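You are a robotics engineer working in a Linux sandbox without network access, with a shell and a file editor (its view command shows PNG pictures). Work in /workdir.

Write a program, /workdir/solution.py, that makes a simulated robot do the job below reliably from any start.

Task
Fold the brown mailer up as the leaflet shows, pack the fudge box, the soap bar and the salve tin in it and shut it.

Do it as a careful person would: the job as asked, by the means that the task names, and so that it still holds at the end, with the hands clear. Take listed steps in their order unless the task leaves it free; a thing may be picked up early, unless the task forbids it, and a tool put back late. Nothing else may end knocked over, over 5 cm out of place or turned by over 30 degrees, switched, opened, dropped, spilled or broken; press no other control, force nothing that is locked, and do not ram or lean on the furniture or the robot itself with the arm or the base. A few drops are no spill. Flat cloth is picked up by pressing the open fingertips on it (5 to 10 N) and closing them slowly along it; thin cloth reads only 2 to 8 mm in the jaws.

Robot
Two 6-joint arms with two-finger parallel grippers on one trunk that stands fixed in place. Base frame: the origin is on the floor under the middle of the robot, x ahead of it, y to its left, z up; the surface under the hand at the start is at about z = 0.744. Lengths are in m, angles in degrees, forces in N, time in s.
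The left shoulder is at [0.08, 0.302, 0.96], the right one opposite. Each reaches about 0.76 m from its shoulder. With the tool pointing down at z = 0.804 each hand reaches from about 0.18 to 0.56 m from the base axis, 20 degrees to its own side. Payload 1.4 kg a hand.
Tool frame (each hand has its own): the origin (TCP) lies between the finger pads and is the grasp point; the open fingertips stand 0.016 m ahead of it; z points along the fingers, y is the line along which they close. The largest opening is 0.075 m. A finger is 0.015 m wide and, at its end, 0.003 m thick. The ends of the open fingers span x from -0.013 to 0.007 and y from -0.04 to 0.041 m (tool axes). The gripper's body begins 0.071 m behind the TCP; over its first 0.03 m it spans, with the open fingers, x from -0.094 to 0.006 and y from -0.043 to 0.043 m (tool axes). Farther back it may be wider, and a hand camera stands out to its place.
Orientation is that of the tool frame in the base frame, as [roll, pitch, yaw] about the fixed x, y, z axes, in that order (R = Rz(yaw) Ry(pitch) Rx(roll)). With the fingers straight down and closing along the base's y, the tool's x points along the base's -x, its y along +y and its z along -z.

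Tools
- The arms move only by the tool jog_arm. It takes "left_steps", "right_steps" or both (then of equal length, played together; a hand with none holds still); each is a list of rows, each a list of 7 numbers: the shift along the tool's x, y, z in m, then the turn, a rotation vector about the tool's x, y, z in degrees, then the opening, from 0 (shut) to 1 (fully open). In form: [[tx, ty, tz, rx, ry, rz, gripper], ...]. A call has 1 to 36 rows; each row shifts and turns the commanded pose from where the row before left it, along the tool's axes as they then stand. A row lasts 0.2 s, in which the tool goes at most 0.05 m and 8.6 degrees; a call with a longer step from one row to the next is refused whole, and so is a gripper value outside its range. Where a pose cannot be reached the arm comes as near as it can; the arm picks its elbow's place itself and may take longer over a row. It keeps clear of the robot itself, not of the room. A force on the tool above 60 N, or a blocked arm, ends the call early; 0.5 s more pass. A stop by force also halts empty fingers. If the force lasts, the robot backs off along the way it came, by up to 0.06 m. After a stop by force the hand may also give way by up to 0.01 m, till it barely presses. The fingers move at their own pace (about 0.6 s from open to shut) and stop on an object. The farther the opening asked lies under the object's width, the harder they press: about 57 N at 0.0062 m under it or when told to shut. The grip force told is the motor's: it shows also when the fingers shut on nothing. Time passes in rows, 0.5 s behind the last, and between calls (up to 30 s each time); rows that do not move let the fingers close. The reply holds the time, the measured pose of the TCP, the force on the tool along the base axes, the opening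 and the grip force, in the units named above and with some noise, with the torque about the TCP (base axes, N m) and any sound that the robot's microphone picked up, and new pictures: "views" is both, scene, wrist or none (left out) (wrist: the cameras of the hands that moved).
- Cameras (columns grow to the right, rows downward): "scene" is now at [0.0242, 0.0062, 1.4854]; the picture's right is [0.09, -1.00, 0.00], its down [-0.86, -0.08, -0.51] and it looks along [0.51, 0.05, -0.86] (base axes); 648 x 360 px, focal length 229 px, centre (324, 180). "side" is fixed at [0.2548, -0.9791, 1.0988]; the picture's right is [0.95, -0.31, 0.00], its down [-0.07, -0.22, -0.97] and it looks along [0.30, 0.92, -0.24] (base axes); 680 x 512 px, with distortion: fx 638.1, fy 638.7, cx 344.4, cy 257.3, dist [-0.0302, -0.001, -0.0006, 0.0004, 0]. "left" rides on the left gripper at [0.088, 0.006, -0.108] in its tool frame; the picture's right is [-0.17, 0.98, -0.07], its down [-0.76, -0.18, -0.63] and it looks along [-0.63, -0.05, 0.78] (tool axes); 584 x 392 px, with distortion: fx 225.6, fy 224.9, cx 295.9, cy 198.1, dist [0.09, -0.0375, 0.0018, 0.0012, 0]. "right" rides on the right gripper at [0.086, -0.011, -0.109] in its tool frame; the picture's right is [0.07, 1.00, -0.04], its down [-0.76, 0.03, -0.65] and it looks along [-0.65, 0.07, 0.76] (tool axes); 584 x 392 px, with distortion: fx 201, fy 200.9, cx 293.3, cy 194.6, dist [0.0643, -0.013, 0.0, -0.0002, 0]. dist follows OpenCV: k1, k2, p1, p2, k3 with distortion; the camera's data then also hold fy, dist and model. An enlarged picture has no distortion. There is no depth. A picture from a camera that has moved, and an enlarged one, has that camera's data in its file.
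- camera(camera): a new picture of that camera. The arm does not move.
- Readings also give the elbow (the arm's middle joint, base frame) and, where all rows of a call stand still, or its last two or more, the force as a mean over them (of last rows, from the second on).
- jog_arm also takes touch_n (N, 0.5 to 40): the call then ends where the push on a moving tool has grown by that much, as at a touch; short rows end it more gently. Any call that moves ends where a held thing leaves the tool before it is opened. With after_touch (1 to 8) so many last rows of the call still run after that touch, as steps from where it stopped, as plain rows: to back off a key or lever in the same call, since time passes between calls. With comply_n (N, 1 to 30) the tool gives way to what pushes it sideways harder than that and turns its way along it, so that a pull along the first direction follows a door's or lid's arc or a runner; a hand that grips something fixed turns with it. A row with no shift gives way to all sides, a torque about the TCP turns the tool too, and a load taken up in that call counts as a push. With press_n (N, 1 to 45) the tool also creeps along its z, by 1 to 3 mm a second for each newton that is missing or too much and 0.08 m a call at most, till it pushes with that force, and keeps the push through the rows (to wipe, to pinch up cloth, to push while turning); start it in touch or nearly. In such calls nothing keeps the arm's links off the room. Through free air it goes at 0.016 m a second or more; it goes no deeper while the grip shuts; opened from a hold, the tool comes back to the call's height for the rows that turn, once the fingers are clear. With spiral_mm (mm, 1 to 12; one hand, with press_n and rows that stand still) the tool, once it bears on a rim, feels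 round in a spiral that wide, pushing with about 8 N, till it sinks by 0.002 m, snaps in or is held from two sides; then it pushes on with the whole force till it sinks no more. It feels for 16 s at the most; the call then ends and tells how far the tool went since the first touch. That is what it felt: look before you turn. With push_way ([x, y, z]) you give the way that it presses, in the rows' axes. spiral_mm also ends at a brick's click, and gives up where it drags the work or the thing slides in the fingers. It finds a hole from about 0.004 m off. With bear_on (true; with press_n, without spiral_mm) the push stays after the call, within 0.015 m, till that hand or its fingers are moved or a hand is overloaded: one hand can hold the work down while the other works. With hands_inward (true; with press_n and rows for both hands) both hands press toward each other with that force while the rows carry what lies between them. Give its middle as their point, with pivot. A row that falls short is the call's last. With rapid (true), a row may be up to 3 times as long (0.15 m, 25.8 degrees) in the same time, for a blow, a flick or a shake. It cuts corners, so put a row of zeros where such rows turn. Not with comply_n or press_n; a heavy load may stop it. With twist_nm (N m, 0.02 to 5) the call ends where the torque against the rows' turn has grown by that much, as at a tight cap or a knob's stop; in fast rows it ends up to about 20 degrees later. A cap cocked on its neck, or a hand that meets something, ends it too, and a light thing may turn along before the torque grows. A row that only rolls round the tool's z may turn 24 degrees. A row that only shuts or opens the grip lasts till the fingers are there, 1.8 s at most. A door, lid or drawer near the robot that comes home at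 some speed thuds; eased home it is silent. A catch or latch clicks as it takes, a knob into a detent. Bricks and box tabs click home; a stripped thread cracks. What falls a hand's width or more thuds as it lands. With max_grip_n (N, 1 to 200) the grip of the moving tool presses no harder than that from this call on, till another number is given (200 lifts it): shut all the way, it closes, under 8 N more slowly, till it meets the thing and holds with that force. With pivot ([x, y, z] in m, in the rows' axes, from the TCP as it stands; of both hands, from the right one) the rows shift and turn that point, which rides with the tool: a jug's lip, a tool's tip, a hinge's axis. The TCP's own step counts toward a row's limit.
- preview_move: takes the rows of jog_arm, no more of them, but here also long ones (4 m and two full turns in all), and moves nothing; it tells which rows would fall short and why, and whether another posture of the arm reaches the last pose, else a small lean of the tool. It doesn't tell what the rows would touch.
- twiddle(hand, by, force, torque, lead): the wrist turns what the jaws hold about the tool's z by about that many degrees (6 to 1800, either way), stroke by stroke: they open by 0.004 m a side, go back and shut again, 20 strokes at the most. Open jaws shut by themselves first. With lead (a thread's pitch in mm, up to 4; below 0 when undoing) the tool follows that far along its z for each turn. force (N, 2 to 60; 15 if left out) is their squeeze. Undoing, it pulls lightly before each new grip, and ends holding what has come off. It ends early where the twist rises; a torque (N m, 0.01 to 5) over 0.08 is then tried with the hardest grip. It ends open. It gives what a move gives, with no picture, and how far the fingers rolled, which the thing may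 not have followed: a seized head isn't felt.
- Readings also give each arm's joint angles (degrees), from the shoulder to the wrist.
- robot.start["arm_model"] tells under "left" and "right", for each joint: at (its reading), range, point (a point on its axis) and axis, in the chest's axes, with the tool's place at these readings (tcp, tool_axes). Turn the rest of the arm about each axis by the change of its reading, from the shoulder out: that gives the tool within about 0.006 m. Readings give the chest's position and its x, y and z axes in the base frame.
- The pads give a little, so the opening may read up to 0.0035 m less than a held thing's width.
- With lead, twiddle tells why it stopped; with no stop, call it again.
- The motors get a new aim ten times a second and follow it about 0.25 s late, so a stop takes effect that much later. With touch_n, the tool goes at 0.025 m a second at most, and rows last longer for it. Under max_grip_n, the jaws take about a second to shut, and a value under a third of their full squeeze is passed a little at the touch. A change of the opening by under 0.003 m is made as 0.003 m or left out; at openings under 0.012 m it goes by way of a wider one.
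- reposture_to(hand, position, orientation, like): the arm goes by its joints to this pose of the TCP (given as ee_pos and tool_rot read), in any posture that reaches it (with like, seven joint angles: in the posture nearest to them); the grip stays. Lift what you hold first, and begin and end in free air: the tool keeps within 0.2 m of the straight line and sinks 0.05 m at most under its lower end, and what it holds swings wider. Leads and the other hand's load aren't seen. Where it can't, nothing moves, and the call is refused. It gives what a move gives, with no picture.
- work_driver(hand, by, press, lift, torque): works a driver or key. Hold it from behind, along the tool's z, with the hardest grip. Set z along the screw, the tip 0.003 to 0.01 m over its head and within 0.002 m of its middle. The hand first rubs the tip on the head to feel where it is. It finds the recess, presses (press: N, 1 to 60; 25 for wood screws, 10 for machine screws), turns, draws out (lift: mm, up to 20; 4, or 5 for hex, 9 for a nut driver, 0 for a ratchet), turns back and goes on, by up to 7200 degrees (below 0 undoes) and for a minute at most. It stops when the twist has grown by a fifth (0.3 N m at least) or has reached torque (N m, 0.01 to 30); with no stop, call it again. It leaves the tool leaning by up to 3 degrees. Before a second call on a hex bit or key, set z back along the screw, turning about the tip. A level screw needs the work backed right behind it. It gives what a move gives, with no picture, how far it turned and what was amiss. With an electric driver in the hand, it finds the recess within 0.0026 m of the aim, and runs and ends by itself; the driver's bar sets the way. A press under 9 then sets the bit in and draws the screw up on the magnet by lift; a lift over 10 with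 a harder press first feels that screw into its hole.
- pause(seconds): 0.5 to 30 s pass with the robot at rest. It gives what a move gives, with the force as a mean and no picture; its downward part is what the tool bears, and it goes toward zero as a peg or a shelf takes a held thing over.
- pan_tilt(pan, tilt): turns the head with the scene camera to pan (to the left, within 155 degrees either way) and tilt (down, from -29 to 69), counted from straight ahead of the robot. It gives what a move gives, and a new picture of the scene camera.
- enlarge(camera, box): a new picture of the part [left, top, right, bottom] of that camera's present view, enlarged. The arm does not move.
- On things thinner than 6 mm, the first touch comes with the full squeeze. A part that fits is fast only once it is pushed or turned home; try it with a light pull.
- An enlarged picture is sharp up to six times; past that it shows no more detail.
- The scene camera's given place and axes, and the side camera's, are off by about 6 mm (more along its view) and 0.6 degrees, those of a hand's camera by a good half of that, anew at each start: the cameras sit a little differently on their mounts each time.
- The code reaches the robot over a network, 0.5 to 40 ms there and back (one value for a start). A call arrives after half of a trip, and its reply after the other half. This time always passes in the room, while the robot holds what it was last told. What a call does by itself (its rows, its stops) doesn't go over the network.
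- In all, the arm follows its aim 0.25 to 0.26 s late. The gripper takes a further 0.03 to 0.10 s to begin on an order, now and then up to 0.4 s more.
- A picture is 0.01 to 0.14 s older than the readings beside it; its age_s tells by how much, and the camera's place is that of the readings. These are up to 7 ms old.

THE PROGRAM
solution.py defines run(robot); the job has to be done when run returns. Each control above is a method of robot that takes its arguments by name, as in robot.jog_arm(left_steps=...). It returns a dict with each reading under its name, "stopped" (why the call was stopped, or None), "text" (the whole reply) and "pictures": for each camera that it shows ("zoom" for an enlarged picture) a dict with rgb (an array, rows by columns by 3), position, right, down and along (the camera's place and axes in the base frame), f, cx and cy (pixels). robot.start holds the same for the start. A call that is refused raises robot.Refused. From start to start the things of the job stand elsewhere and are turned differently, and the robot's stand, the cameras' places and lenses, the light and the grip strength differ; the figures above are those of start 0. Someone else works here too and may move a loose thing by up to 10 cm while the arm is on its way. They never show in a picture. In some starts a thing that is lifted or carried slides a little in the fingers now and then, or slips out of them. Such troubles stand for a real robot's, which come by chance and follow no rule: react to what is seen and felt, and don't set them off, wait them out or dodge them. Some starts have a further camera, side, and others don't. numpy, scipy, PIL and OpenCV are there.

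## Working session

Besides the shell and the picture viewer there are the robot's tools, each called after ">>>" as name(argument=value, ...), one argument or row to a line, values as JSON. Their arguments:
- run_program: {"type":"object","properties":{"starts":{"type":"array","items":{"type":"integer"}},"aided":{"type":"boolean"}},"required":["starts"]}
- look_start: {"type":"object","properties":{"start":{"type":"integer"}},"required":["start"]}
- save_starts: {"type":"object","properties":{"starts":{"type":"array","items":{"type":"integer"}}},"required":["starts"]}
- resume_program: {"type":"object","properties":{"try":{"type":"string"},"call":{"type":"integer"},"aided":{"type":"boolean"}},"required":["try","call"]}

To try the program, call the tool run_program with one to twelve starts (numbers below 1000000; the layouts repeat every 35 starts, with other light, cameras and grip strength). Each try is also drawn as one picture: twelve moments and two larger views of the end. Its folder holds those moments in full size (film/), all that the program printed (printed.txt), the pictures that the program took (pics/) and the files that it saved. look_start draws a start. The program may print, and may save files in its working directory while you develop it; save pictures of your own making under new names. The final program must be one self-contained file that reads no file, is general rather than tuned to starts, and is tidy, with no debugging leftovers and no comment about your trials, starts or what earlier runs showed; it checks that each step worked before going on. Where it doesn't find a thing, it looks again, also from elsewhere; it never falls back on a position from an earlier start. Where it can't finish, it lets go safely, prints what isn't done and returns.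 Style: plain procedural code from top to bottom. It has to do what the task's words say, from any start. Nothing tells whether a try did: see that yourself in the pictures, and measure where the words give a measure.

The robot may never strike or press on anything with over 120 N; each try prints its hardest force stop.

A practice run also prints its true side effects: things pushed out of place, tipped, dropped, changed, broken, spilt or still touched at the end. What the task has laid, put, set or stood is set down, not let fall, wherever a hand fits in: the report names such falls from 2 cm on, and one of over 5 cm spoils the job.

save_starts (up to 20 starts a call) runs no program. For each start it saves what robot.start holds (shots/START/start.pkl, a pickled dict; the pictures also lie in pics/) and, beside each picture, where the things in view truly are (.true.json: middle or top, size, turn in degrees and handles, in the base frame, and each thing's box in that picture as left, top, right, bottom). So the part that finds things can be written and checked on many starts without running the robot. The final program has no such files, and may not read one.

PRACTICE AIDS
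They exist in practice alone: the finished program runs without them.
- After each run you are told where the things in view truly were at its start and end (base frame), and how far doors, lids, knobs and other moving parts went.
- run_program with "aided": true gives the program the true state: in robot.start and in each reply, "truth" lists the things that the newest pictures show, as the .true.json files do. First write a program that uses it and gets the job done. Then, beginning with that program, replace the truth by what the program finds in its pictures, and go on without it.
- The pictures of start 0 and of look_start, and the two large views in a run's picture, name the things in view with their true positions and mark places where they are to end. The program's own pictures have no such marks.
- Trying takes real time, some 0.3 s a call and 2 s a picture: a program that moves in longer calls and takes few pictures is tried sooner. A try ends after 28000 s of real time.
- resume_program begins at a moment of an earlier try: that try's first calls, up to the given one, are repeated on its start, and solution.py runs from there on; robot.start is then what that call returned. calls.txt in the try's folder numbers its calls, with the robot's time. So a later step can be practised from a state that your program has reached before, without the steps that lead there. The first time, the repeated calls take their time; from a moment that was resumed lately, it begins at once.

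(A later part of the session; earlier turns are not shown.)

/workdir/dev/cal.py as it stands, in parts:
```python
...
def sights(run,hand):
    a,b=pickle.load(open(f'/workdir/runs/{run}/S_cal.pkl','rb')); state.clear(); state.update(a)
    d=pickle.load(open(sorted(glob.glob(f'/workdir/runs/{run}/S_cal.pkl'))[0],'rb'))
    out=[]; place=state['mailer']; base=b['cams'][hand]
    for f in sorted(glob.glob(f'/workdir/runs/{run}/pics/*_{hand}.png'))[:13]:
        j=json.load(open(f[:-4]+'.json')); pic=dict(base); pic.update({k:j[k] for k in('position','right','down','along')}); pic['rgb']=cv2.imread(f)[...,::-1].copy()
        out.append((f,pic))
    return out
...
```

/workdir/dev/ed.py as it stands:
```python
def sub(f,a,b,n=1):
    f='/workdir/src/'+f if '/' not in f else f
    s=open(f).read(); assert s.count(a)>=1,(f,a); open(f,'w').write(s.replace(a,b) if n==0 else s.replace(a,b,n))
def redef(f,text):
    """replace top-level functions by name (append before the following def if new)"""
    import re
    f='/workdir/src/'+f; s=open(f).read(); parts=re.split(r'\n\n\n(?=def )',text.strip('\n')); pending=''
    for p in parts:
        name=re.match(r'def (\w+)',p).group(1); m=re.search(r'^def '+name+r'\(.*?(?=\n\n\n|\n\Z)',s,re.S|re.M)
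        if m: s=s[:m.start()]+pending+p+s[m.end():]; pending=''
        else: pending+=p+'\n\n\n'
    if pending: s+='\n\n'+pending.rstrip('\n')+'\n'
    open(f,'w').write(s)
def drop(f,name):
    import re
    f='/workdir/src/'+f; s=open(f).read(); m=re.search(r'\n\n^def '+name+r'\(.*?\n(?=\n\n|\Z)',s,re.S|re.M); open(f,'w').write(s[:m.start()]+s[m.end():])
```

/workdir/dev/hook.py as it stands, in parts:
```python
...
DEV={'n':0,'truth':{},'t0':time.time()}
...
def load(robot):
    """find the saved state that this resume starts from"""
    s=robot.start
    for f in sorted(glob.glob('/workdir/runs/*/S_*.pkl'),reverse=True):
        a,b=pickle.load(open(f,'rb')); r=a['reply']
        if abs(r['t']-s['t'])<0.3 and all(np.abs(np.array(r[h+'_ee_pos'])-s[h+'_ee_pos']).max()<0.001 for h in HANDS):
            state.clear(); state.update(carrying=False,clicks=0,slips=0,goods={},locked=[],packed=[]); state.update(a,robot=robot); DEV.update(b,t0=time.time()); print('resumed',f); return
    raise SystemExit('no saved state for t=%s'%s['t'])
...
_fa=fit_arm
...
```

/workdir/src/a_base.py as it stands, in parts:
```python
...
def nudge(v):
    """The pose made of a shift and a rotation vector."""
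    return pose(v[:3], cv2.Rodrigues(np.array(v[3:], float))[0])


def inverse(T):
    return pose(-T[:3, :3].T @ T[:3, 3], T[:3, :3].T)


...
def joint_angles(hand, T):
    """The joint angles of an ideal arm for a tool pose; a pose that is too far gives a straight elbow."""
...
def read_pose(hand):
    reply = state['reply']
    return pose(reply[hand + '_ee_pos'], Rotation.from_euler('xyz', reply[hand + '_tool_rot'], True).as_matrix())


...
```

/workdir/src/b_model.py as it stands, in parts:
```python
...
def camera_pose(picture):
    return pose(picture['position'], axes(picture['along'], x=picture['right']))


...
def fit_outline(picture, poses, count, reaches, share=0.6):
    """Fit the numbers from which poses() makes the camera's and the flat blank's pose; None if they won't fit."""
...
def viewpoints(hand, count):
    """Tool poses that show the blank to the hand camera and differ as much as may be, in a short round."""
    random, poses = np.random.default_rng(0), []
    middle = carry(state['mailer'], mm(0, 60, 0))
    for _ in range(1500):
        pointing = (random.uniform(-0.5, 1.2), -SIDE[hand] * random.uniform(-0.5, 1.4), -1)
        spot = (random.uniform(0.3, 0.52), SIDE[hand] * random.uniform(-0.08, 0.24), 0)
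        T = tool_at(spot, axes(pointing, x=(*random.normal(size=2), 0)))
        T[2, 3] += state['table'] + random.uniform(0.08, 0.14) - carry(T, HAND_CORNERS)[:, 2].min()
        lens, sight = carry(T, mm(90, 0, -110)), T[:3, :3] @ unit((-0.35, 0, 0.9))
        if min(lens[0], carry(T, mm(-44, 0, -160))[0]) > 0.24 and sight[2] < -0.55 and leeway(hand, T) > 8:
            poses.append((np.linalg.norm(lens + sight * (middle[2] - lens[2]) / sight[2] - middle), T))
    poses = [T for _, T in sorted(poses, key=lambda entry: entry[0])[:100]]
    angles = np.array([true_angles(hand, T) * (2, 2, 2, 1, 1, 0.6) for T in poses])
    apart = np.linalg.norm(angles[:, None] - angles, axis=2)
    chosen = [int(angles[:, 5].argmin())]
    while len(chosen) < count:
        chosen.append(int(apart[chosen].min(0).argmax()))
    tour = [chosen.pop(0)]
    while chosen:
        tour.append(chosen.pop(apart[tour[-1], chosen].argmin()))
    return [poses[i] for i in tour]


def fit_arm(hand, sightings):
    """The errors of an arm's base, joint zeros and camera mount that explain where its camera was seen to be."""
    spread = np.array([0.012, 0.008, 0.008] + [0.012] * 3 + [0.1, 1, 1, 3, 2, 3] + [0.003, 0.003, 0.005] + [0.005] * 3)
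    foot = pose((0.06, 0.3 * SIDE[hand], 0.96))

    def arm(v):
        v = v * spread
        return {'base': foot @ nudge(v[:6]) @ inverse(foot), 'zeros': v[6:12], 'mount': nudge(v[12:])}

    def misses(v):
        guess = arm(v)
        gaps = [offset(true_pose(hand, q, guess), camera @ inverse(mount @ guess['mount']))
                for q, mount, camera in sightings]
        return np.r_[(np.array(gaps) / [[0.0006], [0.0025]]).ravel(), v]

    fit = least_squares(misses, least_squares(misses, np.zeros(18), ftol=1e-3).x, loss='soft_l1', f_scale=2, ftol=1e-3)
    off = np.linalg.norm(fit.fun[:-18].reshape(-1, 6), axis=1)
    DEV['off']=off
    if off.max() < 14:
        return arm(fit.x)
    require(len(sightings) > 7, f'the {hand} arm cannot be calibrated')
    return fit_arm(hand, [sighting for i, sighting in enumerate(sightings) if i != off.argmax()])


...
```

>>> save_starts(
  starts=[133,140,119,129,136,139],
)

```text
shots/133: start.pkl, pics/000_scene.true.json, pics/000_right.true.json, pics/000_left.true.json, pics/000_side.true.json
shots/140: start.pkl, pics/000_scene.true.json, pics/000_right.true.json, pics/000_left.true.json, pics/000_side.true.json
shots/119: start.pkl, pics/000_scene.true.json, pics/000_right.true.json, pics/000_left.true.json, pics/000_side.true.json
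shots/129: start.pkl, pics/000_scene.true.json, pics/000_right.true.json, pics/000_left.true.json, pics/000_side.true.json
shots/136: start.pkl, pics/000_scene.true.json, pics/000_right.true.json, pics/000_left.true.json, pics/000_side.true.json
shots/139: start.pkl, pics/000_scene.true.json, pics/000_right.true.json, pics/000_left.true.json, pics/000_side.true.json
```

```bash
cd /workdir && cat > dev/cal9.py <<'E'
exec(open('/workdir/dev/cal.py').read().split("if __name__")[0])
from multiprocessing import Pool
fit_arm=_fa
def one(a):
    run,hand,SH=a
    o=sights(run,hand); place=state['mailer']; res=[]
    st=pickle.load(open(f"/workdir/shots/{run.split('start')[1]}/start.pkl",'rb')); state['reply']=st
    mount=inverse(read_pose(hand))@camera_pose(st['pictures'][hand])
    for f,p in o[:13]:
        if '/000_' in f: continue
        told=camera_pose(p); fit=fit_outline(p,lambda v:(told@nudge(v),place),6,(45,30,15,6,3,3),share=SH)
        if fit: res.append((joint_angles(hand,told@inverse(mount)),mount,fit[0]))
    arm=_fa(hand,res)
    return run,hand,SH,len(res),np.sort(DEV['off'])[::-1].round().astype(int),arm['zeros'].round(1)
if __name__=='__main__':
    with Pool(2) as P:
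        for r in P.imap(one,[(r,h,s) for r in ('155_start133','155_start140','149_start119','149_start129','155_start136','155_start139') for h in HANDS for s in (0.5,0.8)]): print(*r)
E
time python3 dev/cal9.py
```

```text
155_start133 left 0.5 11 [4 3 2 2 2 2 2 1] [-0.  -0.1 -0.   3.7 -0.2  1.2]
155_start133 left 0.8 10 [4 3 2 2 2 2 2 1] [-0.  -0.1 -0.   3.7 -0.2  1.2]
155_start133 right 0.5 12 [7 6 3 3 3 3 3 2 2 2 2 1] [ 0.   0.3 -0.1  1.5  0.8  0.6]
155_start133 right 0.8 12 [7 6 3 3 3 3 3 2 2 2 2 1] [ 0.   0.3 -0.1  1.5  0.8  0.6]
155_start140 left 0.5 12 [3 3 3 3 2 2 2 2 2 2 1] [ 0.   0.3 -0.5 -0.1 -1.1 -0.7]
155_start140 left 0.8 11 [3 3 3 3 2 2 2 2 2 2 1] [ 0.   0.3 -0.5 -0.1 -1.1 -0.7]
155_start140 right 0.5 12 [7 7 5 5 4 4 4 3 3 2 2 2] [-0.   0.8  0.2 -3.7  1.3 -1. ]
155_start140 right 0.8 12 [7 7 5 5 4 4 4 3 3 2 2 2] [-0.   0.8  0.2 -3.7  1.3 -1. ]
149_start119 left 0.5 12 [4 4 3 3 3 2 2 2 2 1 1 1] [-0.   0.6  0.5 -0.2 -0.   0.2]
149_start119 left 0.8 12 [4 4 3 3 3 2 2 2 2 1 1 1] [-0.   0.6  0.5 -0.2 -0.   0.2]
149_start119 right 0.5 12 [5 3 3 2 2 2 2 2 2 2 2] [-0.  -0.2 -0.7  5.2 -1.8 -3.7]
149_start119 right 0.8 12 [5 3 3 2 2 2 2 2 2 2 2] [-0.  -0.2 -0.7  5.2 -1.8 -3.7]
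149_start129 left 0.5 12 [6 4 3 3 2 2 2 2 2 2 2 1] [ 0.   0.5  0.2 -2.7  0.6  0.1]
149_start129 left 0.8 12 [6 4 3 3 2 2 2 2 2 2 2 1] [ 0.   0.5  0.2 -2.7  0.6  0.1]
149_start129 right 0.5 12 [10  7  3  3  3  3  2  2  2  2  2  1] [-0.   0.7 -0.6 -3.2  0.2 -0.2]
149_start129 right 0.8 12 [10  7  3  3  3  3  2  2  2  2  2  1] [-0.   0.7 -0.6 -3.2  0.2 -0.2]
155_start136 left 0.5 12 [5 4 3 3 3 3 3 2 2 2 2 1] [ 0.   0.4 -0.5  3.   1.4 -2.1]
155_start136 left 0.8 12 [5 4 3 3 3 3 3 2 2 2 2 1] [ 0.   0.4 -0.5  3.   1.4 -2.1]
155_start136 right 0.5 12 [5 4 4 4 3 2 2 2 2 2 1 1] [-0.   0.3 -0.1 -0.7  0.8  1.5]
155_start136 right 0.8 12 [5 4 4 4 3 2 2 2 2 2 1 1] [-0.   0.3 -0.1 -0.7  0.8  1.5]
155_start139 left 0.5 12 [4 4 4 3 3 3 3 2 2 2 2 1] [ 0.   0.6 -0.5 -2.3  1.5  1.4]
155_start139 left 0.8 12 [4 4 4 3 3 3 3 2 2 2 2 1] [ 0.   0.6 -0.5 -2.3  1.5  1.4]
155_start139 right 0.5 12 [3 3 3 3 3 2 2 2 2 2 1 1] [ 0.   0.7  0.1  1.1  0.9 -0.6]
155_start139 right 0.8 12 [3 3 3 3 3 2 2 2 2 2 1 1] [ 0.   0.7  0.1  1.1  0.9 -0.6]
real	0m16.754s
user	0m32.162s
sys	0m0.481s
```

```bash
cd /workdir && python3 - <<'E'
exec(open('/workdir/dev/ed.py').read())
sub('b_model.py',"    DEV['off']=off\n","")
sub('b_model.py',"np.random.default_rng(0), []","np.random.default_rng(int(state['reply']['t'])), []")
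E
cat dev/L.sh; grep -n "" runs/155_start134/log.txt | sed -n '/SAVED front/,$p' | cut -c1-220 | head -50; echo; for d in runs/155_* runs/149_*; do echo $(basename $d) $(grep "^fold_back_wall" $d/log.txt | sed 's/.*moved//; s/|.*true/T/' | tr '\n' ';' | cut -c1-250); done
```

```text
#!/bin/bash
# L.sh run [from] [to] [width]; W=1 keeps the where lines
sed -n "/${2:-.}/,/${3:-NEVER}/p" /workdir/runs/$1/log.txt | grep -v "N.\] None" | { [ -n "$W" ] && cat || grep -v " at \["; } | sed 's/ q \[.*//; s/  */ /g; s/ [a-z]*=-\?0\b//g; s/ real=.*//; s/ true $//; s/array//g; s/fold_//' | cut -c1-${4:-170}
23:SAVED front at call 181 t=232 real=383
24:187 55 27 left at [ -1.2 286.9  27.4] err [ -1.2  14.1 -21. ] F [ -2.3 -13.   -1.2] gap 75.0 q [  1.  54.  69.  66.  64. -18.]
25:188 73 83 left at [ -1.2 242.4  60.2] err [ -1.2 -14.4   3.5] F [ -0.6 -10.   -8.2] gap 75.0 q [  4.  50.  70.  68.  58. -15.]
26:fold_back_wall 196 t=262 moved 0,0,0.0 t=46 | err -0.1,-0.7,-0.1 true 
27:     fw=94 rbe=0 rfe=-41 lfe=-41 bw=38 l=136 lbe=0 t=62
28:fold_back_wall 217 t=295 moved -92,254,-12.0 bw=85 l=31 t=32 lbe=-6 rbe=-7 match 0.98 | err -0.5,0.5,0.5 true bw=22 l=117 t=56 lbe=4 rbe=0
29:SAVED back at call 219 t=298 real=520
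30:shift_mailer 230 t=313 moved -249,48,41.2 lfe=-40 lbe=-6 rfe=-42 rbe=-2 | err -0.9,-0.2,0.7 true bw=22 l=117 t=55 lbe=4
31:shift_mailer 242 t=329 moved -248,50,40.8 lfe=-40 lbe=-5 rfe=-43 rbe=-8 | err 1.2,0.6,0.2 true bw=23 l=118 t=54 lbe=4
32:shift_mailer 254 t=346 moved -249,49,40.8 lfe=-42 lbe=-5 rfe=-41 rbe=-6 rw=-24 | err 0.1,0.3,0.1 true bw=23 l=118 t=54 lbe=4 rw=-1
33:FAILED ears 255 t=346 RuntimeError('the mailer cannot be turned toward the robot') ['fold_ears:68']
34:Trouble in folding the ears in: the mailer cannot be turned toward the robot
35:run 266 t=356 moved 19,32,3.2 fw=93 bw=69 l=34 t=50 lfe=-44 lbe=-18 low=2 liw=-2 lw=-8 rfe=-41 rbe=-4 rwt=1 riw=1 rw=-45 | err -2.1,1.2,0.4 true bw=23 l=83 lfe=-40 lbe=5 lw=-1
36:shift_mailer 278 t=376 moved -255,85,44.0 lfe=-43 lbe=-17 rfe=-40 rbe=-6 | err -2.3,0.9,0.4 true bw=23 l=83 lbe=5 lw=-1
37:shift_mailer 290 t=392 moved -255,85,44.0 lfe=-43 lbe=-18 rfe=-40 rbe=-4 | err -2.3,0.4,0.4 true bw=23 l=83 lbe=5 lw=-1
38:shift_mailer 302 t=409 moved -255,85,44.0 lfe=-43 lbe=-18 rfe=-40 rbe=-4 | err -2.3,0.4,0.4 true bw=23 l=83 lbe=5 lw=-1
39:FAILED ears 303 t=409 RuntimeError('the mailer cannot be turned toward the robot') ['fold_ears:68']
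40:Trouble in folding the ears in: the mailer cannot be turned toward the robot
41:run 310 t=416 moved 0,0,0.0 fw=94 bw=69 l=35 t=50 lfe=-43 lbe=-15 low=2 liw=-2 lw=-8 rfe=-40 rbe=-3 rwt=2 rw=-45 | err -2.3,0.4,0.4 true bw=23 l=83 lbe=5 lw=-1
42:shift_mailer 322 t=435 moved -255,85,44.0 lfe=-43 lbe=-14 rfe=-40 rbe=-4 | err -2.2,0.2,0.3 true bw=23 l=83 lbe=5 lw=-1
43:shift_mailer 334 t=451 moved -255,85,44.0 lfe=-43 lbe=-14 rfe=-40 rbe=-4 | err -2.2,0.2,0.3 true bw=23 l=83 lbe=5 lw=-1
44:shift_mailer 346 t=467 moved -255,85,44.0 lfe=-43 lbe=-14 rfe=-40 rbe=-4 | err -2.3,0.4,0.4 true bw=23 l=83 lbe=5 lw=-1
45:FAILED ears 347 t=467 RuntimeError('the mailer cannot be turned toward the robot') ['fold_ears:68']
46:Trouble in folding the ears in: the mailer cannot be turned toward the robot
47:Not done: folding the ears in, rolling the side walls over them, packing the goods, folding the lid's wings, shutting the lid.

155_start130 0,0,0.8 t=20 T rwt=0; -2,-35,11.0 bw=69 lbe=-2 rbe=-2 match 0.98 T rwt=-0; -1,-14,5.2 fw=82 bw=91 l=1 lbe=-16 rbe=-18 T ;
155_start131 0,0,-0.0 t=18 T fw=94; -0,-1,-0.0 bw=96 l=-10 t=22 lbe=-39 low=6 rbe=4 T fw=93 l=-5 lbe=-35 rfe=-40;
155_start133
155_start134 0,0,0.0 t=46 T ; -92,254,-12.0 bw=85 l=31 t=32 lbe=-6 rbe=-7 match 0.98 T bw=22 l=117 t=56 lbe=4 rbe=0;
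155_start135 0,0,0.0 t=16 T ; -1,-3,0.8 bw=93 l=-1 t=20 lbe=-40 rbe=8 match 0.98 T lbe=-32;
155_start136 0,0,-0.0 t=15 T ; 2,-1,-0.0 bw=92 l=-2 lbe=-34 rbe=10 T ;
155_start137 -2,3,0.0 t=22 T ; 0,-0,0.8 fw=82 bw=96 l=-3 lw=-2 rbe=-38 T lbe=-39;
155_start138 -1,1,0.0 t=20 T ; 0,-1,0.5 fw=82 bw=96 l=-2 lbe=-40 rbe=-40 T ;
155_start139 -0,1,-0.0 t=25 T ; -1,-1,0.2 fw=82 bw=96 l=-1 lbe=-43 low=7 lw=-1 rbe=-40 T ;
155_start140 0,0,-0.0 t=18 T ; 0,0,-0.0 bw=95 l=-5 t=15 lbe=-37 rbe=8 T ;
155_start141 0,1,0.0 t=18 T t=21; -0,-1,0.5 fw=82 bw=97 l=-2 t=22 lw=-2 rbe=-40 T lbe=-40;
155_start142 -2,2,0.0 t=22 T fw=94 lfe=-42; -8,-9,2.0 bw=89 l=4 t=25 lbe=-8 lw=-8 rbe=-36 rwt=4 rw=8 T fw=82 bw=97 l=-3 lfe=-42 lbe=-38 lw=0 rwt=-0 rw=0;
149_start104 -1,2,0.0 fw=88 t=19 T fw=93; 0,-2,0.0 fw=81 bw=96 l=-2 lbe=-44 low=10 rbe=-42 T t=17;
149_start119 -2,3,-0.0 t=30 T t=25; -3,-1,0.2 fw=82 bw=97 l=-3 low=6 rbe=-38 row=7 rwt=-5 riw=-4 T lbe=-40 row=0 rwt=-0 riw=0;
149_start122 -2,1,0.0 t=20 T t=17; -2,-1,0.5 fw=80 bw=97 l=-2 t=17 rbe=-39 match 0.98 T lbe=-39;
149_start123 -2,-1,0.0 t=18 T fw=94; -1,1,0.2 fw=82 bw=92 l=6 lbe=-20 low=35 lwt=7 lw=-2 rbe=-18 T lbe=-14;
149_start124 0,0,0.0 t=19 T lw=0; 0,0,0.0 fw=82 bw=96 l=-2 lbe=-37 rbe=-38 T ;
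149_start125 0,0,-0.0 t=18 T ; -1,-2,0.5 fw=83 bw=96 l=-2 lbe=-46 rbe=-40 rw=11 T lbe=-39 rw=-0;
149_start127 0,0,-0.0 t=16 T fw=94; -2,-2,0.5 fw=82 bw=96 l=-2 lbe=-2 rbe=-39 rw=12 T lbe=-40 rw=0;
149_start128 -0,1,0.0 t=26 T t=22; -1,-1,0.0 fw=82 bw=97 l=-4 lbe=-42 rbe=-40 T ;
149_start129 -2,2,-0.0 t=19 match 0.98 T fw=94 rw=0; -2,-4,2.0 fw=82 bw=91 lbe=-18 rbe=10 match 0.97 T row=0;
149_start161 0,3,0.0 t=20 match 0.98 T ; -1,-1,1.2 fw=83 bw=91 l=-1 lbe=-20 rbe=12 match 0.96 T ;
149_start78 0,0,-0.0 t=22 T ; -1,-1,-0.0 bw=95 l=-6 lbe=-37 rbe=4 match 0.98 T ;
149_start96 0,0,-0.0 t=21 T lw=0; 1,0,0.2 bw=95 l=-8 lbe=-40 rbe=8 T ;
```

```bash
cd /workdir && cat src/b_observe.py; grep -n "" runs/155_start130/log.txt | grep -v " at \[" | cut -c1-170 | head -120
```

```text
# ---------------------------------------------------------------- seeing how far the mailer is folded

JOINTS = [name for name in PANELS if name != 'floor' and 'tab' not in name]
OUTLINES = np.array([np.resize(panel['outline'], (10, 3)) for panel in PANELS.values()])
OUTWARD = np.array([np.resize(unit(np.cross(np.roll(panel['outline'], -1, 0) - panel['outline'], Z)), (10, 3))
                    for panel in PANELS.values()])
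SLABS = np.concatenate([OUTLINES - 0.001 * Z, OUTLINES + 0.001 * Z], 1)
OWNERS = np.array([list(PANELS).index(name) for name in EDGE_OWNERS])


def arm_mask(picture, camera):
    """Where the arms may hide things in a picture."""
    mask = np.zeros(picture['rgb'].shape[:2], np.uint8)
    for hand in HANDS:
        frames = [state[hand]['base'] @ T for T in links(hand, true_angles(hand, tool_pose(hand)))]
        elbow, knuckle, wrist = (T[:3, 3] for T in frames[2:5])
        body, lens, *tips = carry(frames[-1], np.r_[mm((-44, 0, -75), (95, 0, -115)), TIP + np.outer((-0.5, 0.5), Y) * opening(hand)])
        for a, b, radii in ((elbow, knuckle, (70, 58)), (knuckle, wrist, (58, 58)), (wrist, body, (55, 68)),
                            (knuckle, carry(frames[3], mm(70, 0, -74)), (45, 48)), (body, lens, (20, 25)),
                            (body, tips[0], (55, 12)), (body, tips[1], (55, 12))):
            for point, radius in zip(np.linspace(a, b, 9), np.linspace(*radii, 9) / 1000):
                depth = carry(inverse(camera), point)[2]
                if depth > 0.2:
                    cv2.circle(mask, [int(v) for v in pixels(picture, camera, point)], int(picture['f'] * radius / depth), 1, -1)
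    return mask > 0


def before_table(picture, camera):
    """The pixels that have the table behind them, and not the floor or the leaflet, which are brown too."""
    rows, columns = np.indices(picture['rgb'].shape[:2])
    rays = np.stack([columns - picture['cx'], rows - picture['cy'], 0 * rows + picture['f']], -1) @ camera[:3, :3].T
    points = camera[:3, 3] + rays * (camera[2, 3] - state['table']) / np.maximum(-rays[..., 2:], 1)
    return (look_up('inside', points) > 0) & (look_up('room', points) > 0)


def cue_maps(picture, camera):
    """For each pixel, how much it looks like card, and how much like a cut edge of it."""
    rgb, hidden = balanced(picture['rgb']), arm_mask(picture, camera)
    card = np.clip((warmth(cv2.GaussianBlur(rgb, (0, 0), 0.8)) - 0.1) / 0.08, -1, 1)
    card = np.clip(2 * cv2.GaussianBlur(card, (0, 0), 1.8) + 0.55, -1, 1)
    card = np.where(card > 0, card * before_table(picture, camera), card * ~hidden * np.clip(rgb.max(2) / 20, 0, 1))
    light = np.log(rgb[..., 0] + 12)
    rough = cv2.GaussianBlur(np.abs(cv2.GaussianBlur(light, (0, 0), 0.7) - cv2.GaussianBlur(light, (0, 0), 2)), (0, 0), 1.5)
    beside_arm = cv2.dilate((hidden & (cv2.blur(card, (5, 5)) < 0.2)).astype(np.uint8), np.ones((13, 13))) > 0
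    return card, np.where(beside_arm, 0, np.tanh(rough / 0.12) - 0.45).astype(np.float32)


def covered(picture, camera, poses):
    """The pixels of a picture that panels with these poses cover."""
    mask = np.zeros(picture['rgb'].shape[:2], np.uint8)
    for corners in 16 * pixels(picture, camera, [carry(poses[name], slab) for name, slab in zip(PANELS, SLABS)]):
        cv2.fillConvexPoly(mask, cv2.convexHull(corners.astype(np.int32)), 1, shift=4)
    return mask > 0


def edges_in_view(camera, poses):
    """Points along the cut edges of panels with these poses, and how fully a camera sees the cut at each."""
    stack = np.array([poses[name] for name in PANELS])
    R, origins, lens = stack[:, :3, :3], stack[:, None, :3, 3], camera[:3, 3]
    points = (R[OWNERS] @ EDGE_POINTS[..., None])[..., 0] + origins[OWNERS, 0]
    facing = ((R[OWNERS] @ EDGE_OUTWARD[..., None])[..., 0] * unit(lens - points)).sum(1)
    points, facing = points[facing > 0], facing[facing > 0]
    start, end = (points - origins) @ R - CARD / 2 * Z, (lens - origins) @ R - CARD / 2 * Z
    share = start[..., 2:] / (start[..., 2:] - end[..., 2:])
    beyond = (start + share * (end - start)) @ OUTWARD.transpose(0, 2, 1) - (OUTLINES * OUTWARD).sum(2)[:, None]
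    hidden = ((share[..., 0] > 0.002) & (beyond < 0.001).all(2)).any(0)
    return points, np.minimum(2 * facing, 1) * ~hidden


def climb(score, values, moves, steps):
    """Step along the moves for as long as that raises the score, in ever smaller steps."""
    best = score(values)
    for step in steps:
        before = -np.inf
        while best > before + 5:
            before = best
            for change in (sign * step * move for move in moves if move.any() for sign in (1, -1)):
                while (tried := score(values + change)) > best:
                    best, values = tried, values + change
    return values


def fit_mailer(picture, camera, expected, locked):
    """The pose and the folds that best cover the card in a picture and meet its cut edges, and how well they do."""
    card, cut = cue_maps(picture, camera)
    old = np.array([0, 0, 0] + [state['folds'][name] for name in JOINTS])
    hoped = np.array([0, 0, 0] + [expected.get(name, state['folds'][name]) for name in JOINTS])
    firmness = np.array([1, 1, 2] + [(1.5 if name in expected else 6) * (5 if name == 'lid' else 1) for name in JOINTS])
    moves = {name: move * (name not in locked) for name, move in zip(['x', 'y', 'yaw'] + JOINTS, np.eye(len(old)))}

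    def shape(v):
        return state['mailer'] @ pose(mm(v[0], v[1], 0), turn(Z, v[2] / 2)), dict(zip(JOINTS, v[3:]))

    def score(v):
        poses = panel_poses(*shape(v))
        points, shown = edges_in_view(camera, poses)
        edges = cv2.remap(cut, pixels(picture, camera, points)[None].astype(np.float32), None, cv2.INTER_LINEAR)[0]
        under_table = sum(min(0, angle) for name, angle in zip(JOINTS, v[3:]) if PANELS[name]['parent'] == 'floor')
        return card[covered(picture, camera, poses)].sum() + 12 * edges @ shown + 50 * under_table - firmness @ np.hypot(v - hoped, 2)

    values = max((climb(score, v, list(moves.values())[:3], (32, 12, 4, 1.5)) for v in (old, hoped)), key=score)
    sides = [(moves[hand + ' outer wall'], moves[hand + ' inner wall']) for hand in HANDS if hand + ' outer wall' in expected]
    for outer, inner in sides:
        values = max([values] + [values + outer * (a - values @ outer) + inner * (b - values @ inner)
                                 for a in range(0, 91, 10) for b in range(0, 141, 20)], key=score)
    for name in [name for name in moves if name in expected and moves[name].any()] * 2:
        move = moves[name]
        low, high = sorted((old @ move, hoped @ move))
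        angles = np.arange(-52 if 'ear' in name else low - 20, high + 21, 4 if 'ear' in name else 2)
        values = max([values] + [values + move * (a - values @ move) for a in angles], key=score)
    paired = [moves['back wall'] - 1.5 * moves['lid'] + 0.5 * moves['tuck'], moves['lid'] - 2 * moves['tuck'],
              moves['y'] + 0.4 * moves['back wall'] - moves['front wall']] + [outer - 2 * inner for outer, inner in sides]
    place, folds = shape(climb(score, values, list(moves.values()) + paired, (8, 4, 2, 1, 0.5)))
    return place, folds, np.mean(card[covered(picture, camera, panel_poses(place, folds))] > -0.5)


def seek_mailer(picture, camera, folds):
    """The rough pose of a mailer that has been moved far, by sliding its shape over a picture at every turn."""
    card, found = cue_maps(picture, camera)[0], []
    middle = pixels(picture, camera, on(0, 0, 0)).astype(int)
    spots = table_grid(CELL)[(distance_to(on(0, 0, 0)) < 0.25) & (state['inside'] > 0)]
    for yaw in range(-90, 91, 6):
        place = state['mailer'] @ pose(axes=turn(Z, yaw))
        shape = covered(picture, camera, panel_poses(place, folds)).astype(np.float32)
        fits = cv2.filter2D(card, -1, shape, anchor=middle.tolist(), borderType=cv2.BORDER_CONSTANT)
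        fits = cv2.remap(fits, pixels(picture, camera, spots)[None].astype(np.float32), None, cv2.INTER_LINEAR)[0]
        found.append((fits.max(), pose(spots[fits.argmax()], place[:3, :3])))
    return max(found, key=lambda entry: entry[0])[1]


def observe(expected):
    """See where the mailer is and how it is folded, after a step that should have set the expected folds."""
    before = state['mailer']
    for attempt in range(4):
        scene = scene_picture()
        if attempt == 2:
            state['mailer'] = before
            state['mailer'] = seek_mailer(*scene, {**state['folds'], **expected})
        if attempt == 3:
            expected = {**state['folds'], **expected}
        place, folds, match = fit_mailer(*close_up(on(0, 30, 60), 0.22), expected, state['locked'])
        jumped, state['mailer'] = astray(place) > 3, place
        if match > (0.93 if attempt == 3 else 0.96) and not jumped:
            state['folds'] = folds
            return
    state['mailer'] = before
    require(False, 'the mailer is not as it should be')


def folds_of(*words):
    """The present folds of the panels that have one of the words in their name."""
    return {name: angle for name, angle in state['folds'].items() if any(word in name for word in words)}
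1:32 blank [408. -45.] -161.3 | left 12 rms [1.1 0.7 0.5]
2:59 blank [408. -45.] -161.3 | right 12 rms [0.7 0.7 0.6]
3:SAVED cal at call 61 t=73 real=116
4:64 t=74 see fudge box ('fudge box', array([315., 105.]), 45, array([90., 42.]), 1.2)
5:72 t=74 see soap bar ('soap bar', array([465., 315.]), -2, array([69., 44.]), 5.8)
6:75 t=76 see salve tin ('salve tin', array([ 296., -493.]), 46, array([53., 53.]), 1.2)
7:78 t=79 see soap bar ('soap bar', array([467., 320.]), -3, array([70., 45.]), 0.3)
8:82 t=85 pick soap bar ('left', 45.6)
9:85 t=90 set True [460. 450.]
10:93 t=92 see soap bar ('soap bar', array([463., 441.]), -2, array([69., 45.]), 5.5)
11:96 t=97 see fudge box ('fudge box', array([316., 106.]), 45, array([90., 42.]), 0.0)
12:101 t=104 pick fudge box ('left', 40.3)
13:104 t=110 set True [312. 401.]
14:107 t=112 see fudge box ('fudge box', array([311., 399.]), 46, array([90., 42.]), 1.5)
15:SAVED clear at call 108 t=113 real=196
16:110 blank [408. -45.] -161.3 | 110 t=113 push ('right', array([351., 102.]), -137.5)
17:120 blank [353. 101.] -143.5 | 120 t=129 push ('left', array([288., 117.]), -104.5)
18:130 blank [281. 113.] -107.7 | 130 t=144 push ('left', array([255.,  52.]), -91.8)
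19:138 blank [259.  49.] -96.4 | 138 t=154 push ('right', array([277.,  51.]), -86.3)
20:145 blank [275.  54.] -88.1 | 145 t=164 push ('left', array([281., -12.]), -81.3)
21:152 blank [283. -15.] -80.9 | 152 t=174 push ('right', array([366., -12.]), -42.7)
22:162 blank [371.   1.] -45.6 | 162 t=187 push ('left', array([377., -48.]), -26.1)
23:170 blank [370. -52.] -25.2 | 170 t=198 push ('right', array([387., -17.]), -14.0)
24:177 blank [379. -18.] -17.3 | SAVED laid at call 179 t=209 real=356
26:     fw=0
27:     rbe=0 bw=0 fw=0 l=-0 rfe=0 t=-0 lfe=0 lbe=0
28:fold_front_wall 211 t=259 moved -5,40,4.8 fw=6 lfe=-2 rfe=-3 | err -0.2,-0.5,-0.1 true fw=0
30:     fw=1
31:     rbe=0 bw=0 fw=1 l=-0 rfe=0 t=0 lfe=0 lbe=0
32:fold_front_wall 242 t=308 moved -4,6,0.8 fw=6 rfe=-2 | err -1.0,-0.3,-0.1 true fw=1
34:     fw=23
35:     rbe=0 bw=0 fw=158 l=-0 rfe=-71 t=0 lfe=-71 lbe=0
36:fold_front_wall 276 t=358 moved 3,4,2.8 fw=92 lfe=-40 rfe=-40 | err 0.8,-0.7,0.1 true 
37:SAVED front at call 278 t=360 real=683
38:shift_mailer 287 t=372 moved -1,-2,0.0 lfe=-40 rfe=-38 rbe=2 | err -0.1,-0.8,-0.0 true 
41:fold_back_wall 300 t=396 moved 0,0,0.8 t=20 | err 0.4,-0.5,0.2 true rwt=0
42:     rbe=-1 bw=107 fw=92 l=1 rfe=-40 t=19 lfe=-40 lbe=-1
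43:fold_back_wall 321 t=430 moved -2,-35,11.0 bw=69 lbe=-2 rbe=-2 match 0.98 | err -0.8,0.7,-0.0 true rwt=-0
44:shift_mailer 331 t=444 moved 0,-2,0.0 lfe=-42 lbe=-2 rfe=-38 rbe=-2 | err -1.4,-0.3,-0.1 true 
45:     rbe=-36 bw=152 fw=84 l=-1 rfe=-40 t=22 lfe=-40 lbe=-36
46:fold_back_wall 360 t=487 moved -1,-14,5.2 fw=82 bw=91 l=1 lbe=-16 rbe=-18 | err -1.6,0.2,-0.1 true 
47:SAVED back at call 362 t=490 real=904
48:shift_mailer 371 t=503 moved 3,0,0.0 lfe=-40 lbe=-16 rfe=-42 rbe=-18 | err 0.0,0.4,-0.0 true 
49:slide 378 t=513 moved -0,-2,0.0 fw=90 | err -0.1,-0.9,0.0 true 
50:     rbe=151 bw=78 fw=90 rwt=1 lwt=0
51:set_ears 388 t=530 moved 0,-1,0.0 bw=77 rbe=86 | err -0.3,-1.2,0.1 true 
52:     bw=78 fw=89 rwt=1 rfe=163 lwt=0
53:set_ears 398 t=551 moved -3,6,2.0 bw=77 rfe=94 | err 0.2,-0.7,0.4 true rwt=1
54:release 405 t=557 moved 3,-3,-1.5 lfe=-39 lbe=-16 rfe=94 rbe=86 | err 0.5,-0.6,0.1 true rwt=0 rw=1
55:slide 412 t=567 moved 0,-2,-0.0 fw=90 | err 0.5,-0.6,-0.0 true rw=1
56:     bw=78 fw=90 rwt=0 lwt=0 lbe=155
57:set_ears 422 t=584 moved -0,-1,0.3 bw=78 lbe=89 | err 0.2,-0.9,-0.2 true rw=1
58:     bw=78 fw=89 rwt=0 lfe=163 lwt=0
59:set_ears 432 t=605 moved 7,6,-1.2 bw=78 lfe=96 | err 0.9,-0.6,-0.0 true rw=1
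60:release 439 t=611 moved -5,-3,0.8 lfe=98 lbe=90 rfe=94 rbe=84 | err -0.4,-0.4,0.1 true lw=0
61:SAVED ears at call 441 t=613 real=1254
62:slide 447 t=621 moved -0,-2,-0.0 fw=90 | err 0.4,-0.6,-0.1 true lfe=94 rwt=0 rw=1
63:right_back_wall 453 t=630 moved 0,1,-0.0 bw=88 | err 0.3,-0.1,-0.2 true lfe=94 rwt=0 rw=1
65:     lfe=94 low=1 lwt=-0 lbe=90 liw=-0 lw=0
66:raise_side 469 t=652 moved 2,3,-1.0  | err 0.7,0.1,-0.1 true lfe=94 rwt=0 rw=1
68:     lfe=94 low=0 lwt=2 lbe=90 liw=11 lw=0
69:raise_side 485 t=674 moved 1,-1,-0.3 low=38 lwt=6 liw=8 | err 5.7,-1.0,0.1 true lfe=94 liw=12 rw=1
70:raise_side 493 t=683 moved 0,0,-0.0 low=90 lwt=18 liw=20 | err -0.0,-0.9,-0.0 true lfe=94 lwt=13
71:497 -12,38 lag 0,8 g22 89 98 63 | 501 -12,24 lag 4,-2 g9 90 62 117 | 502 NOTE ['heard: click, click'] None
72:release 512 t=713 moved 0,0,-0.0 lfe=90 lbe=90 rfe=92 rbe=85 | err -0.9,-0.5,-0.4 true lw=0 rwt=0
73:     lfe=90 low=90 lwt=90 lbe=90 liw=90 lw=0
74:slide 521 t=722 moved 0,-2,-0.0 fw=90 | err -1.2,-0.4,-0.2 true lw=0
76:     rbe=87 rw=1 row=7 rwt=1 rfe=94 riw=1
77:raise_side 537 t=743 moved -1,2,0.7 row=42 rwt=5 riw=-5 | err -6.5,-0.5,-0.7 true lw=0 riw=1
78:raise_side 545 t=752 moved -2,0,0.2 row=88 rwt=11 riw=14 | err -2.2,-0.6,-0.3 true rbe=90 riw=9 rw=1
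79:549 -13,47 lag 0,-0 g24 89 98 63 | 553 -13,30 lag 5,-7 g9 90 66 114 | 554 NOTE ['heard: click, click'] None
80:release 564 t=781 moved -2,-1,-0.0 lfe=90 lbe=90 rfe=90 rbe=90 | err 0.1,-0.7,0.2 true rw=1
81:     rbe=90 rw=1 row=90 rwt=89 rfe=90 riw=90
82:SAVED box at call 568 t=782 real=1810
83:look_inside 570 t=782 moved 0,0,-0.0  | err 0.6,-0.6,0.3 true rw=1
84:575 t=786 see fudge box ('fudge box', array([311., 399.]), 46, array([90., 42.]), 1.4)
85:579 t=789 see fudge box ('fudge box', array([312., 405.]), 45, array([91., 42.]), 1.2)
86:583 t=795 pick fudge box ('left', 40.5)
87:put_in 586 t=796 moved -0,0,-0.0  | err -0.1,-0.6,0.4 true t=22
88:590 -65,33 lag -1,5 g40 90 89 90 | 592 t=804 set True [407.  49.]
90:look_inside 596 t=807 moved 1,1,-0.0  | err 0.1,0.1,0.5 true t=22
91:   goods [('fudge', [-54, -1, 13], 90, 0), ('soap', [-448, 48, 9], -92, 0), ('salve', [497, -108, 9], 142, 0)]
92:   seen {'fudge': [[-74, -33], [-37, 42]]}
93:608 t=809 see soap bar ('soap bar', array([463., 441.]), -2, array([69., 45.]), 5.5)
94:612 t=813 see soap bar ('soap bar', array([465., 447.]), 178, array([69., 45.]), 0.5)
95:617 t=820 pick soap bar ('left', 45.8)
96:put_in 620 t=822 moved 0,0,-0.0  | err 0.1,0.1,0.5 true t=22
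97:624 -170,46 lag -0,4 g46 90 89 90 | 626 t=830 set True [409. -52.]
99:look_inside 630 t=833 moved 0,0,-0.0  | err -0.0,-0.4,0.3 true t=22
100:   goods [('fudge', [-54, -1, 13], 90, 0), ('soap', [54, 5, 12], -90, 0), ('salve', [496, -110, 9], 142, 0)]
101:   seen {'soap ': [[31, 75], [-31, 37]], 'fudge': [[-74, -33], [-36, 43]]}
102:637 t=835 see salve tin ('salve tin', array([ 296., -493.]), 90, array([53., 53.]), 0.7)
103:641 t=838 see salve tin ('salve tin', array([ 298., -498.]), 54, array([52., 52.]), 5.1)
104:646 t=845 pick salve tin ('right', 52.1)
105:put_in 649 t=847 moved 0,0,-0.0  | err 0.5,-0.5,0.0 true t=22 rw=1
106:653 -123,36 lag -3,2 g52 90 89 90 | 655 t=854 set True [407.   0.]
108:look_inside 659 t=858 moved -7,11,-0.0  | err 0.6,-0.5,-0.3 true t=22
109:   goods [('fudge', [-53, -1, 13], 89, 0), ('soap', [63, 5, 12], -85, 0), ('salve', [8, -6, 12], -109, 0)]
110:   seen {'soap ': [[36, 85], [-31, 38]], 'salve': [[-19, 32], [-32, 17]], 'fudge': [[-74, -33], [-36, 42]]}
111:look_inside 668 t=867 moved 3,0,0.5  | err 0.7,-0.2,0.1 true t=22
112:   goods [('fudge', [-55, -1, 13], 89, 0), ('soap', [55, 7, 12], -86, 0), ('salve', [6, -6, 12], -109, 0)]
113:   seen {'soap ': [[28, 76], [-30, 39]], 'salve': [[-20, 31], [-32, 17]], 'fudge': [[-76, -35], [-36, 42]]}
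114:SAVED packed at call 673 t=868 real=1937
115:slide 679 t=879 moved -1,-3,0.5 fw=89 | err 0.6,-0.1,0.2 true lw=0
116:684 7,124 lag 2,-3 g55 90 89 91 | 687 -25,126 lag 3,-1 g49 90 89 91 | 690 -45,125 lag -2,-1 g16 90 89 91 | fold_wings 694 t=899 moved 0,-1,0.3 rw=90 | err 0.5,-0.5,0.
117:release 701 t=905 moved -1,-1,-0.5 lfe=90 lbe=90 rfe=90 rbe=90 | err 0.0,-0.8,-0.0 true lw=0
118:slide 708 t=913 moved -1,-1,-0.2 fw=89 | err -0.2,-0.9,-0.7 true 
119:713 5,116 lag 3,3 g54 90 89 90 | 716 -29,123 lag 6,1 g49 90 89 90 | 719 -47,122 lag 0,2 g16 90 89 90 | fold_wings 723 t=932 moved 0,0,0.3 lw=92 | err -0.2,-0.6,-0.4 t
120:release 730 t=937 moved 1,0,0.3 lfe=90 lbe=90 rfe=90 rbe=90 | err 0.3,-1.0,0.1 true 
121:SAVED wings at call 732 t=939 real=2145
123:     rw=91 bw=90 l=4 t=113 lw=93
124:shut_lid 743 t=960 moved 4,1,0.0 t=64 | err 0.1,-2.0,0.1 true 
126:     rw=91 bw=90 l=65 t=119 lw=93
128:     rw=91 bw=91 l=91 t=88 lw=93
129:shut_lid 768 t=996 moved 1,1,0.0 l=90 t=88 | err 0.4,0.5,0.1 true 
130:side view 89.5 88.5
131:     l=91 t=88
132:     bw=91 fw=89 rwt=89 l=91 t=88 lwt=89
133:SAVED shut at call 779 t=1004 real=2278
```

```bash
cd /workdir; ls runs/155_start134/film; sed -n 183,222p runs/155_start134/calls.txt | tr '\n' ';'
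```

```text
00_0s.png
01_76s.png
02_144s.png
03_216s.png
04_295s.png
05_330s.png
06_376s.png
07_394s.png
08_416s.png
09_436s.png
10_452s.png
11_474s.png
183 238.6 s jog_arm;184 240.3 s jog_arm;185 242.2 s jog_arm;186 244.6 s jog_arm;187 247.3 s jog_arm;188 249.1 s jog_arm;189 250.0 s jog_arm;190 252.7 s jog_arm;191 255.0 s jog_arm;192 256.9 s jog_arm;193 259.3 s jog_arm;194 261.8 s jog_arm;195 261.8 s camera;196 261.8 s enlarge;197 262.3 s camera;198 265.9 s jog_arm;199 268.6 s jog_arm;200 270.3 s jog_arm;201 272.0 s jog_arm;202 278.8 s jog_arm;203 280.5 s jog_arm;204 281.6 s jog_arm;205 282.8 s jog_arm;206 283.9 s jog_arm;207 285.0 s jog_arm;208 286.1 s jog_arm;209 286.2 s camera;210 286.2 s camera;211 290.3 s jog_arm;212 292.9 s jog_arm;213 294.6 s jog_arm;214 294.6 s camera;215 294.6 s enlarge;216 295.4 s camera;217 295.4 s enlarge;218 296.5 s camera;219 297.5 s pause;220 302.4 s jog_arm;221 303.5 s jog_arm;222 305.3 s jog_arm;
```

```bash
cd /workdir && for d in runs/155_* runs/149_*; do echo $(basename $d) $(grep -E "^[0-9]+ [0-9]+ -?[0-9]+ (left|right) at" $d/log.txt | awk '{printf "%s%s:%s ", substr($4,1,1),$2,$3}'); done; grep -n "lift_flap" src/*.py | cut -c1-200
```

```text
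155_start130 r55:85 r55:88 r55:54 l55:36 l63:45 l43:62 l43:42 r43:58
155_start131 r55:41 l55:36 l62:45 l43:43 r43:57
155_start133
155_start134 r55:39 l55:27 l73:83
155_start135 r55:41 l55:38 l43:51 r43:54
155_start136 r55:40 l55:40 l43:53 r43:55
155_start137 r55:34 r65:45 l55:33 l66:48 l43:41 r43:51
155_start138 r55:84 r55:61 l55:35 l63:48 l43:43 r43:57
155_start139 r55:42 l55:52 l43:47 r43:53
155_start140 r55:44 l55:39 l43:41 r43:48
155_start141 r55:40 l55:46 l43:46 r43:53
155_start142 r55:37 r62:42 l55:36 l62:47 l43:42 r43:54
149_start104 r55:41 l55:38 l43:53 r43:53
149_start119 r55:40 l55:53 l43:47
149_start122 r55:34 r66:42 l55:38 l43:49 r43:49
149_start123 r55:41 l55:39 l43:44 r43:49
149_start124 r55:84 r55:40 l55:43 l43:52 r43:51
149_start125 r55:39 l55:41 l43:48 r43:47
149_start127 r55:85 r55:89 r55:67 l55:41 l43:45 r43:51
149_start128 r55:36 r62:43 l55:36 l62:47 l43:57
149_start129 r55:38 l55:40 l43:44 r43:52
149_start161 r55:85 r55:58 l55:36 l63:48 l43:51 r43:48
149_start78 r55:84 r55:38 l55:46 l43:63 l43:63 l43:64 l43:61 r43:55
149_start96 r55:84 r55:36 r62:43 l55:34 l65:47 l43:39 r43:52
src/e_walls.py:96:def lift_flap(hand, flap, top, tool):
src/e_walls.py:176:        if now > 11 or lift_flap('right', wall, 42, lambda a: leaning(0, np.clip(a, 6, 30), (-1, 0))):
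src/e_walls.py:212:            lift_flap('left', {'frame': crease_frame('tuck', 0), 'reach': lambda a: 58.1, 'moment': 0.25}, 42,
src/f_sides.py:105:                lift_flap(hand, {'frame': crease_frame(rolled[0], -31), 'reach': lambda a: 72.7, 'moment': 0.17}, 32,
```

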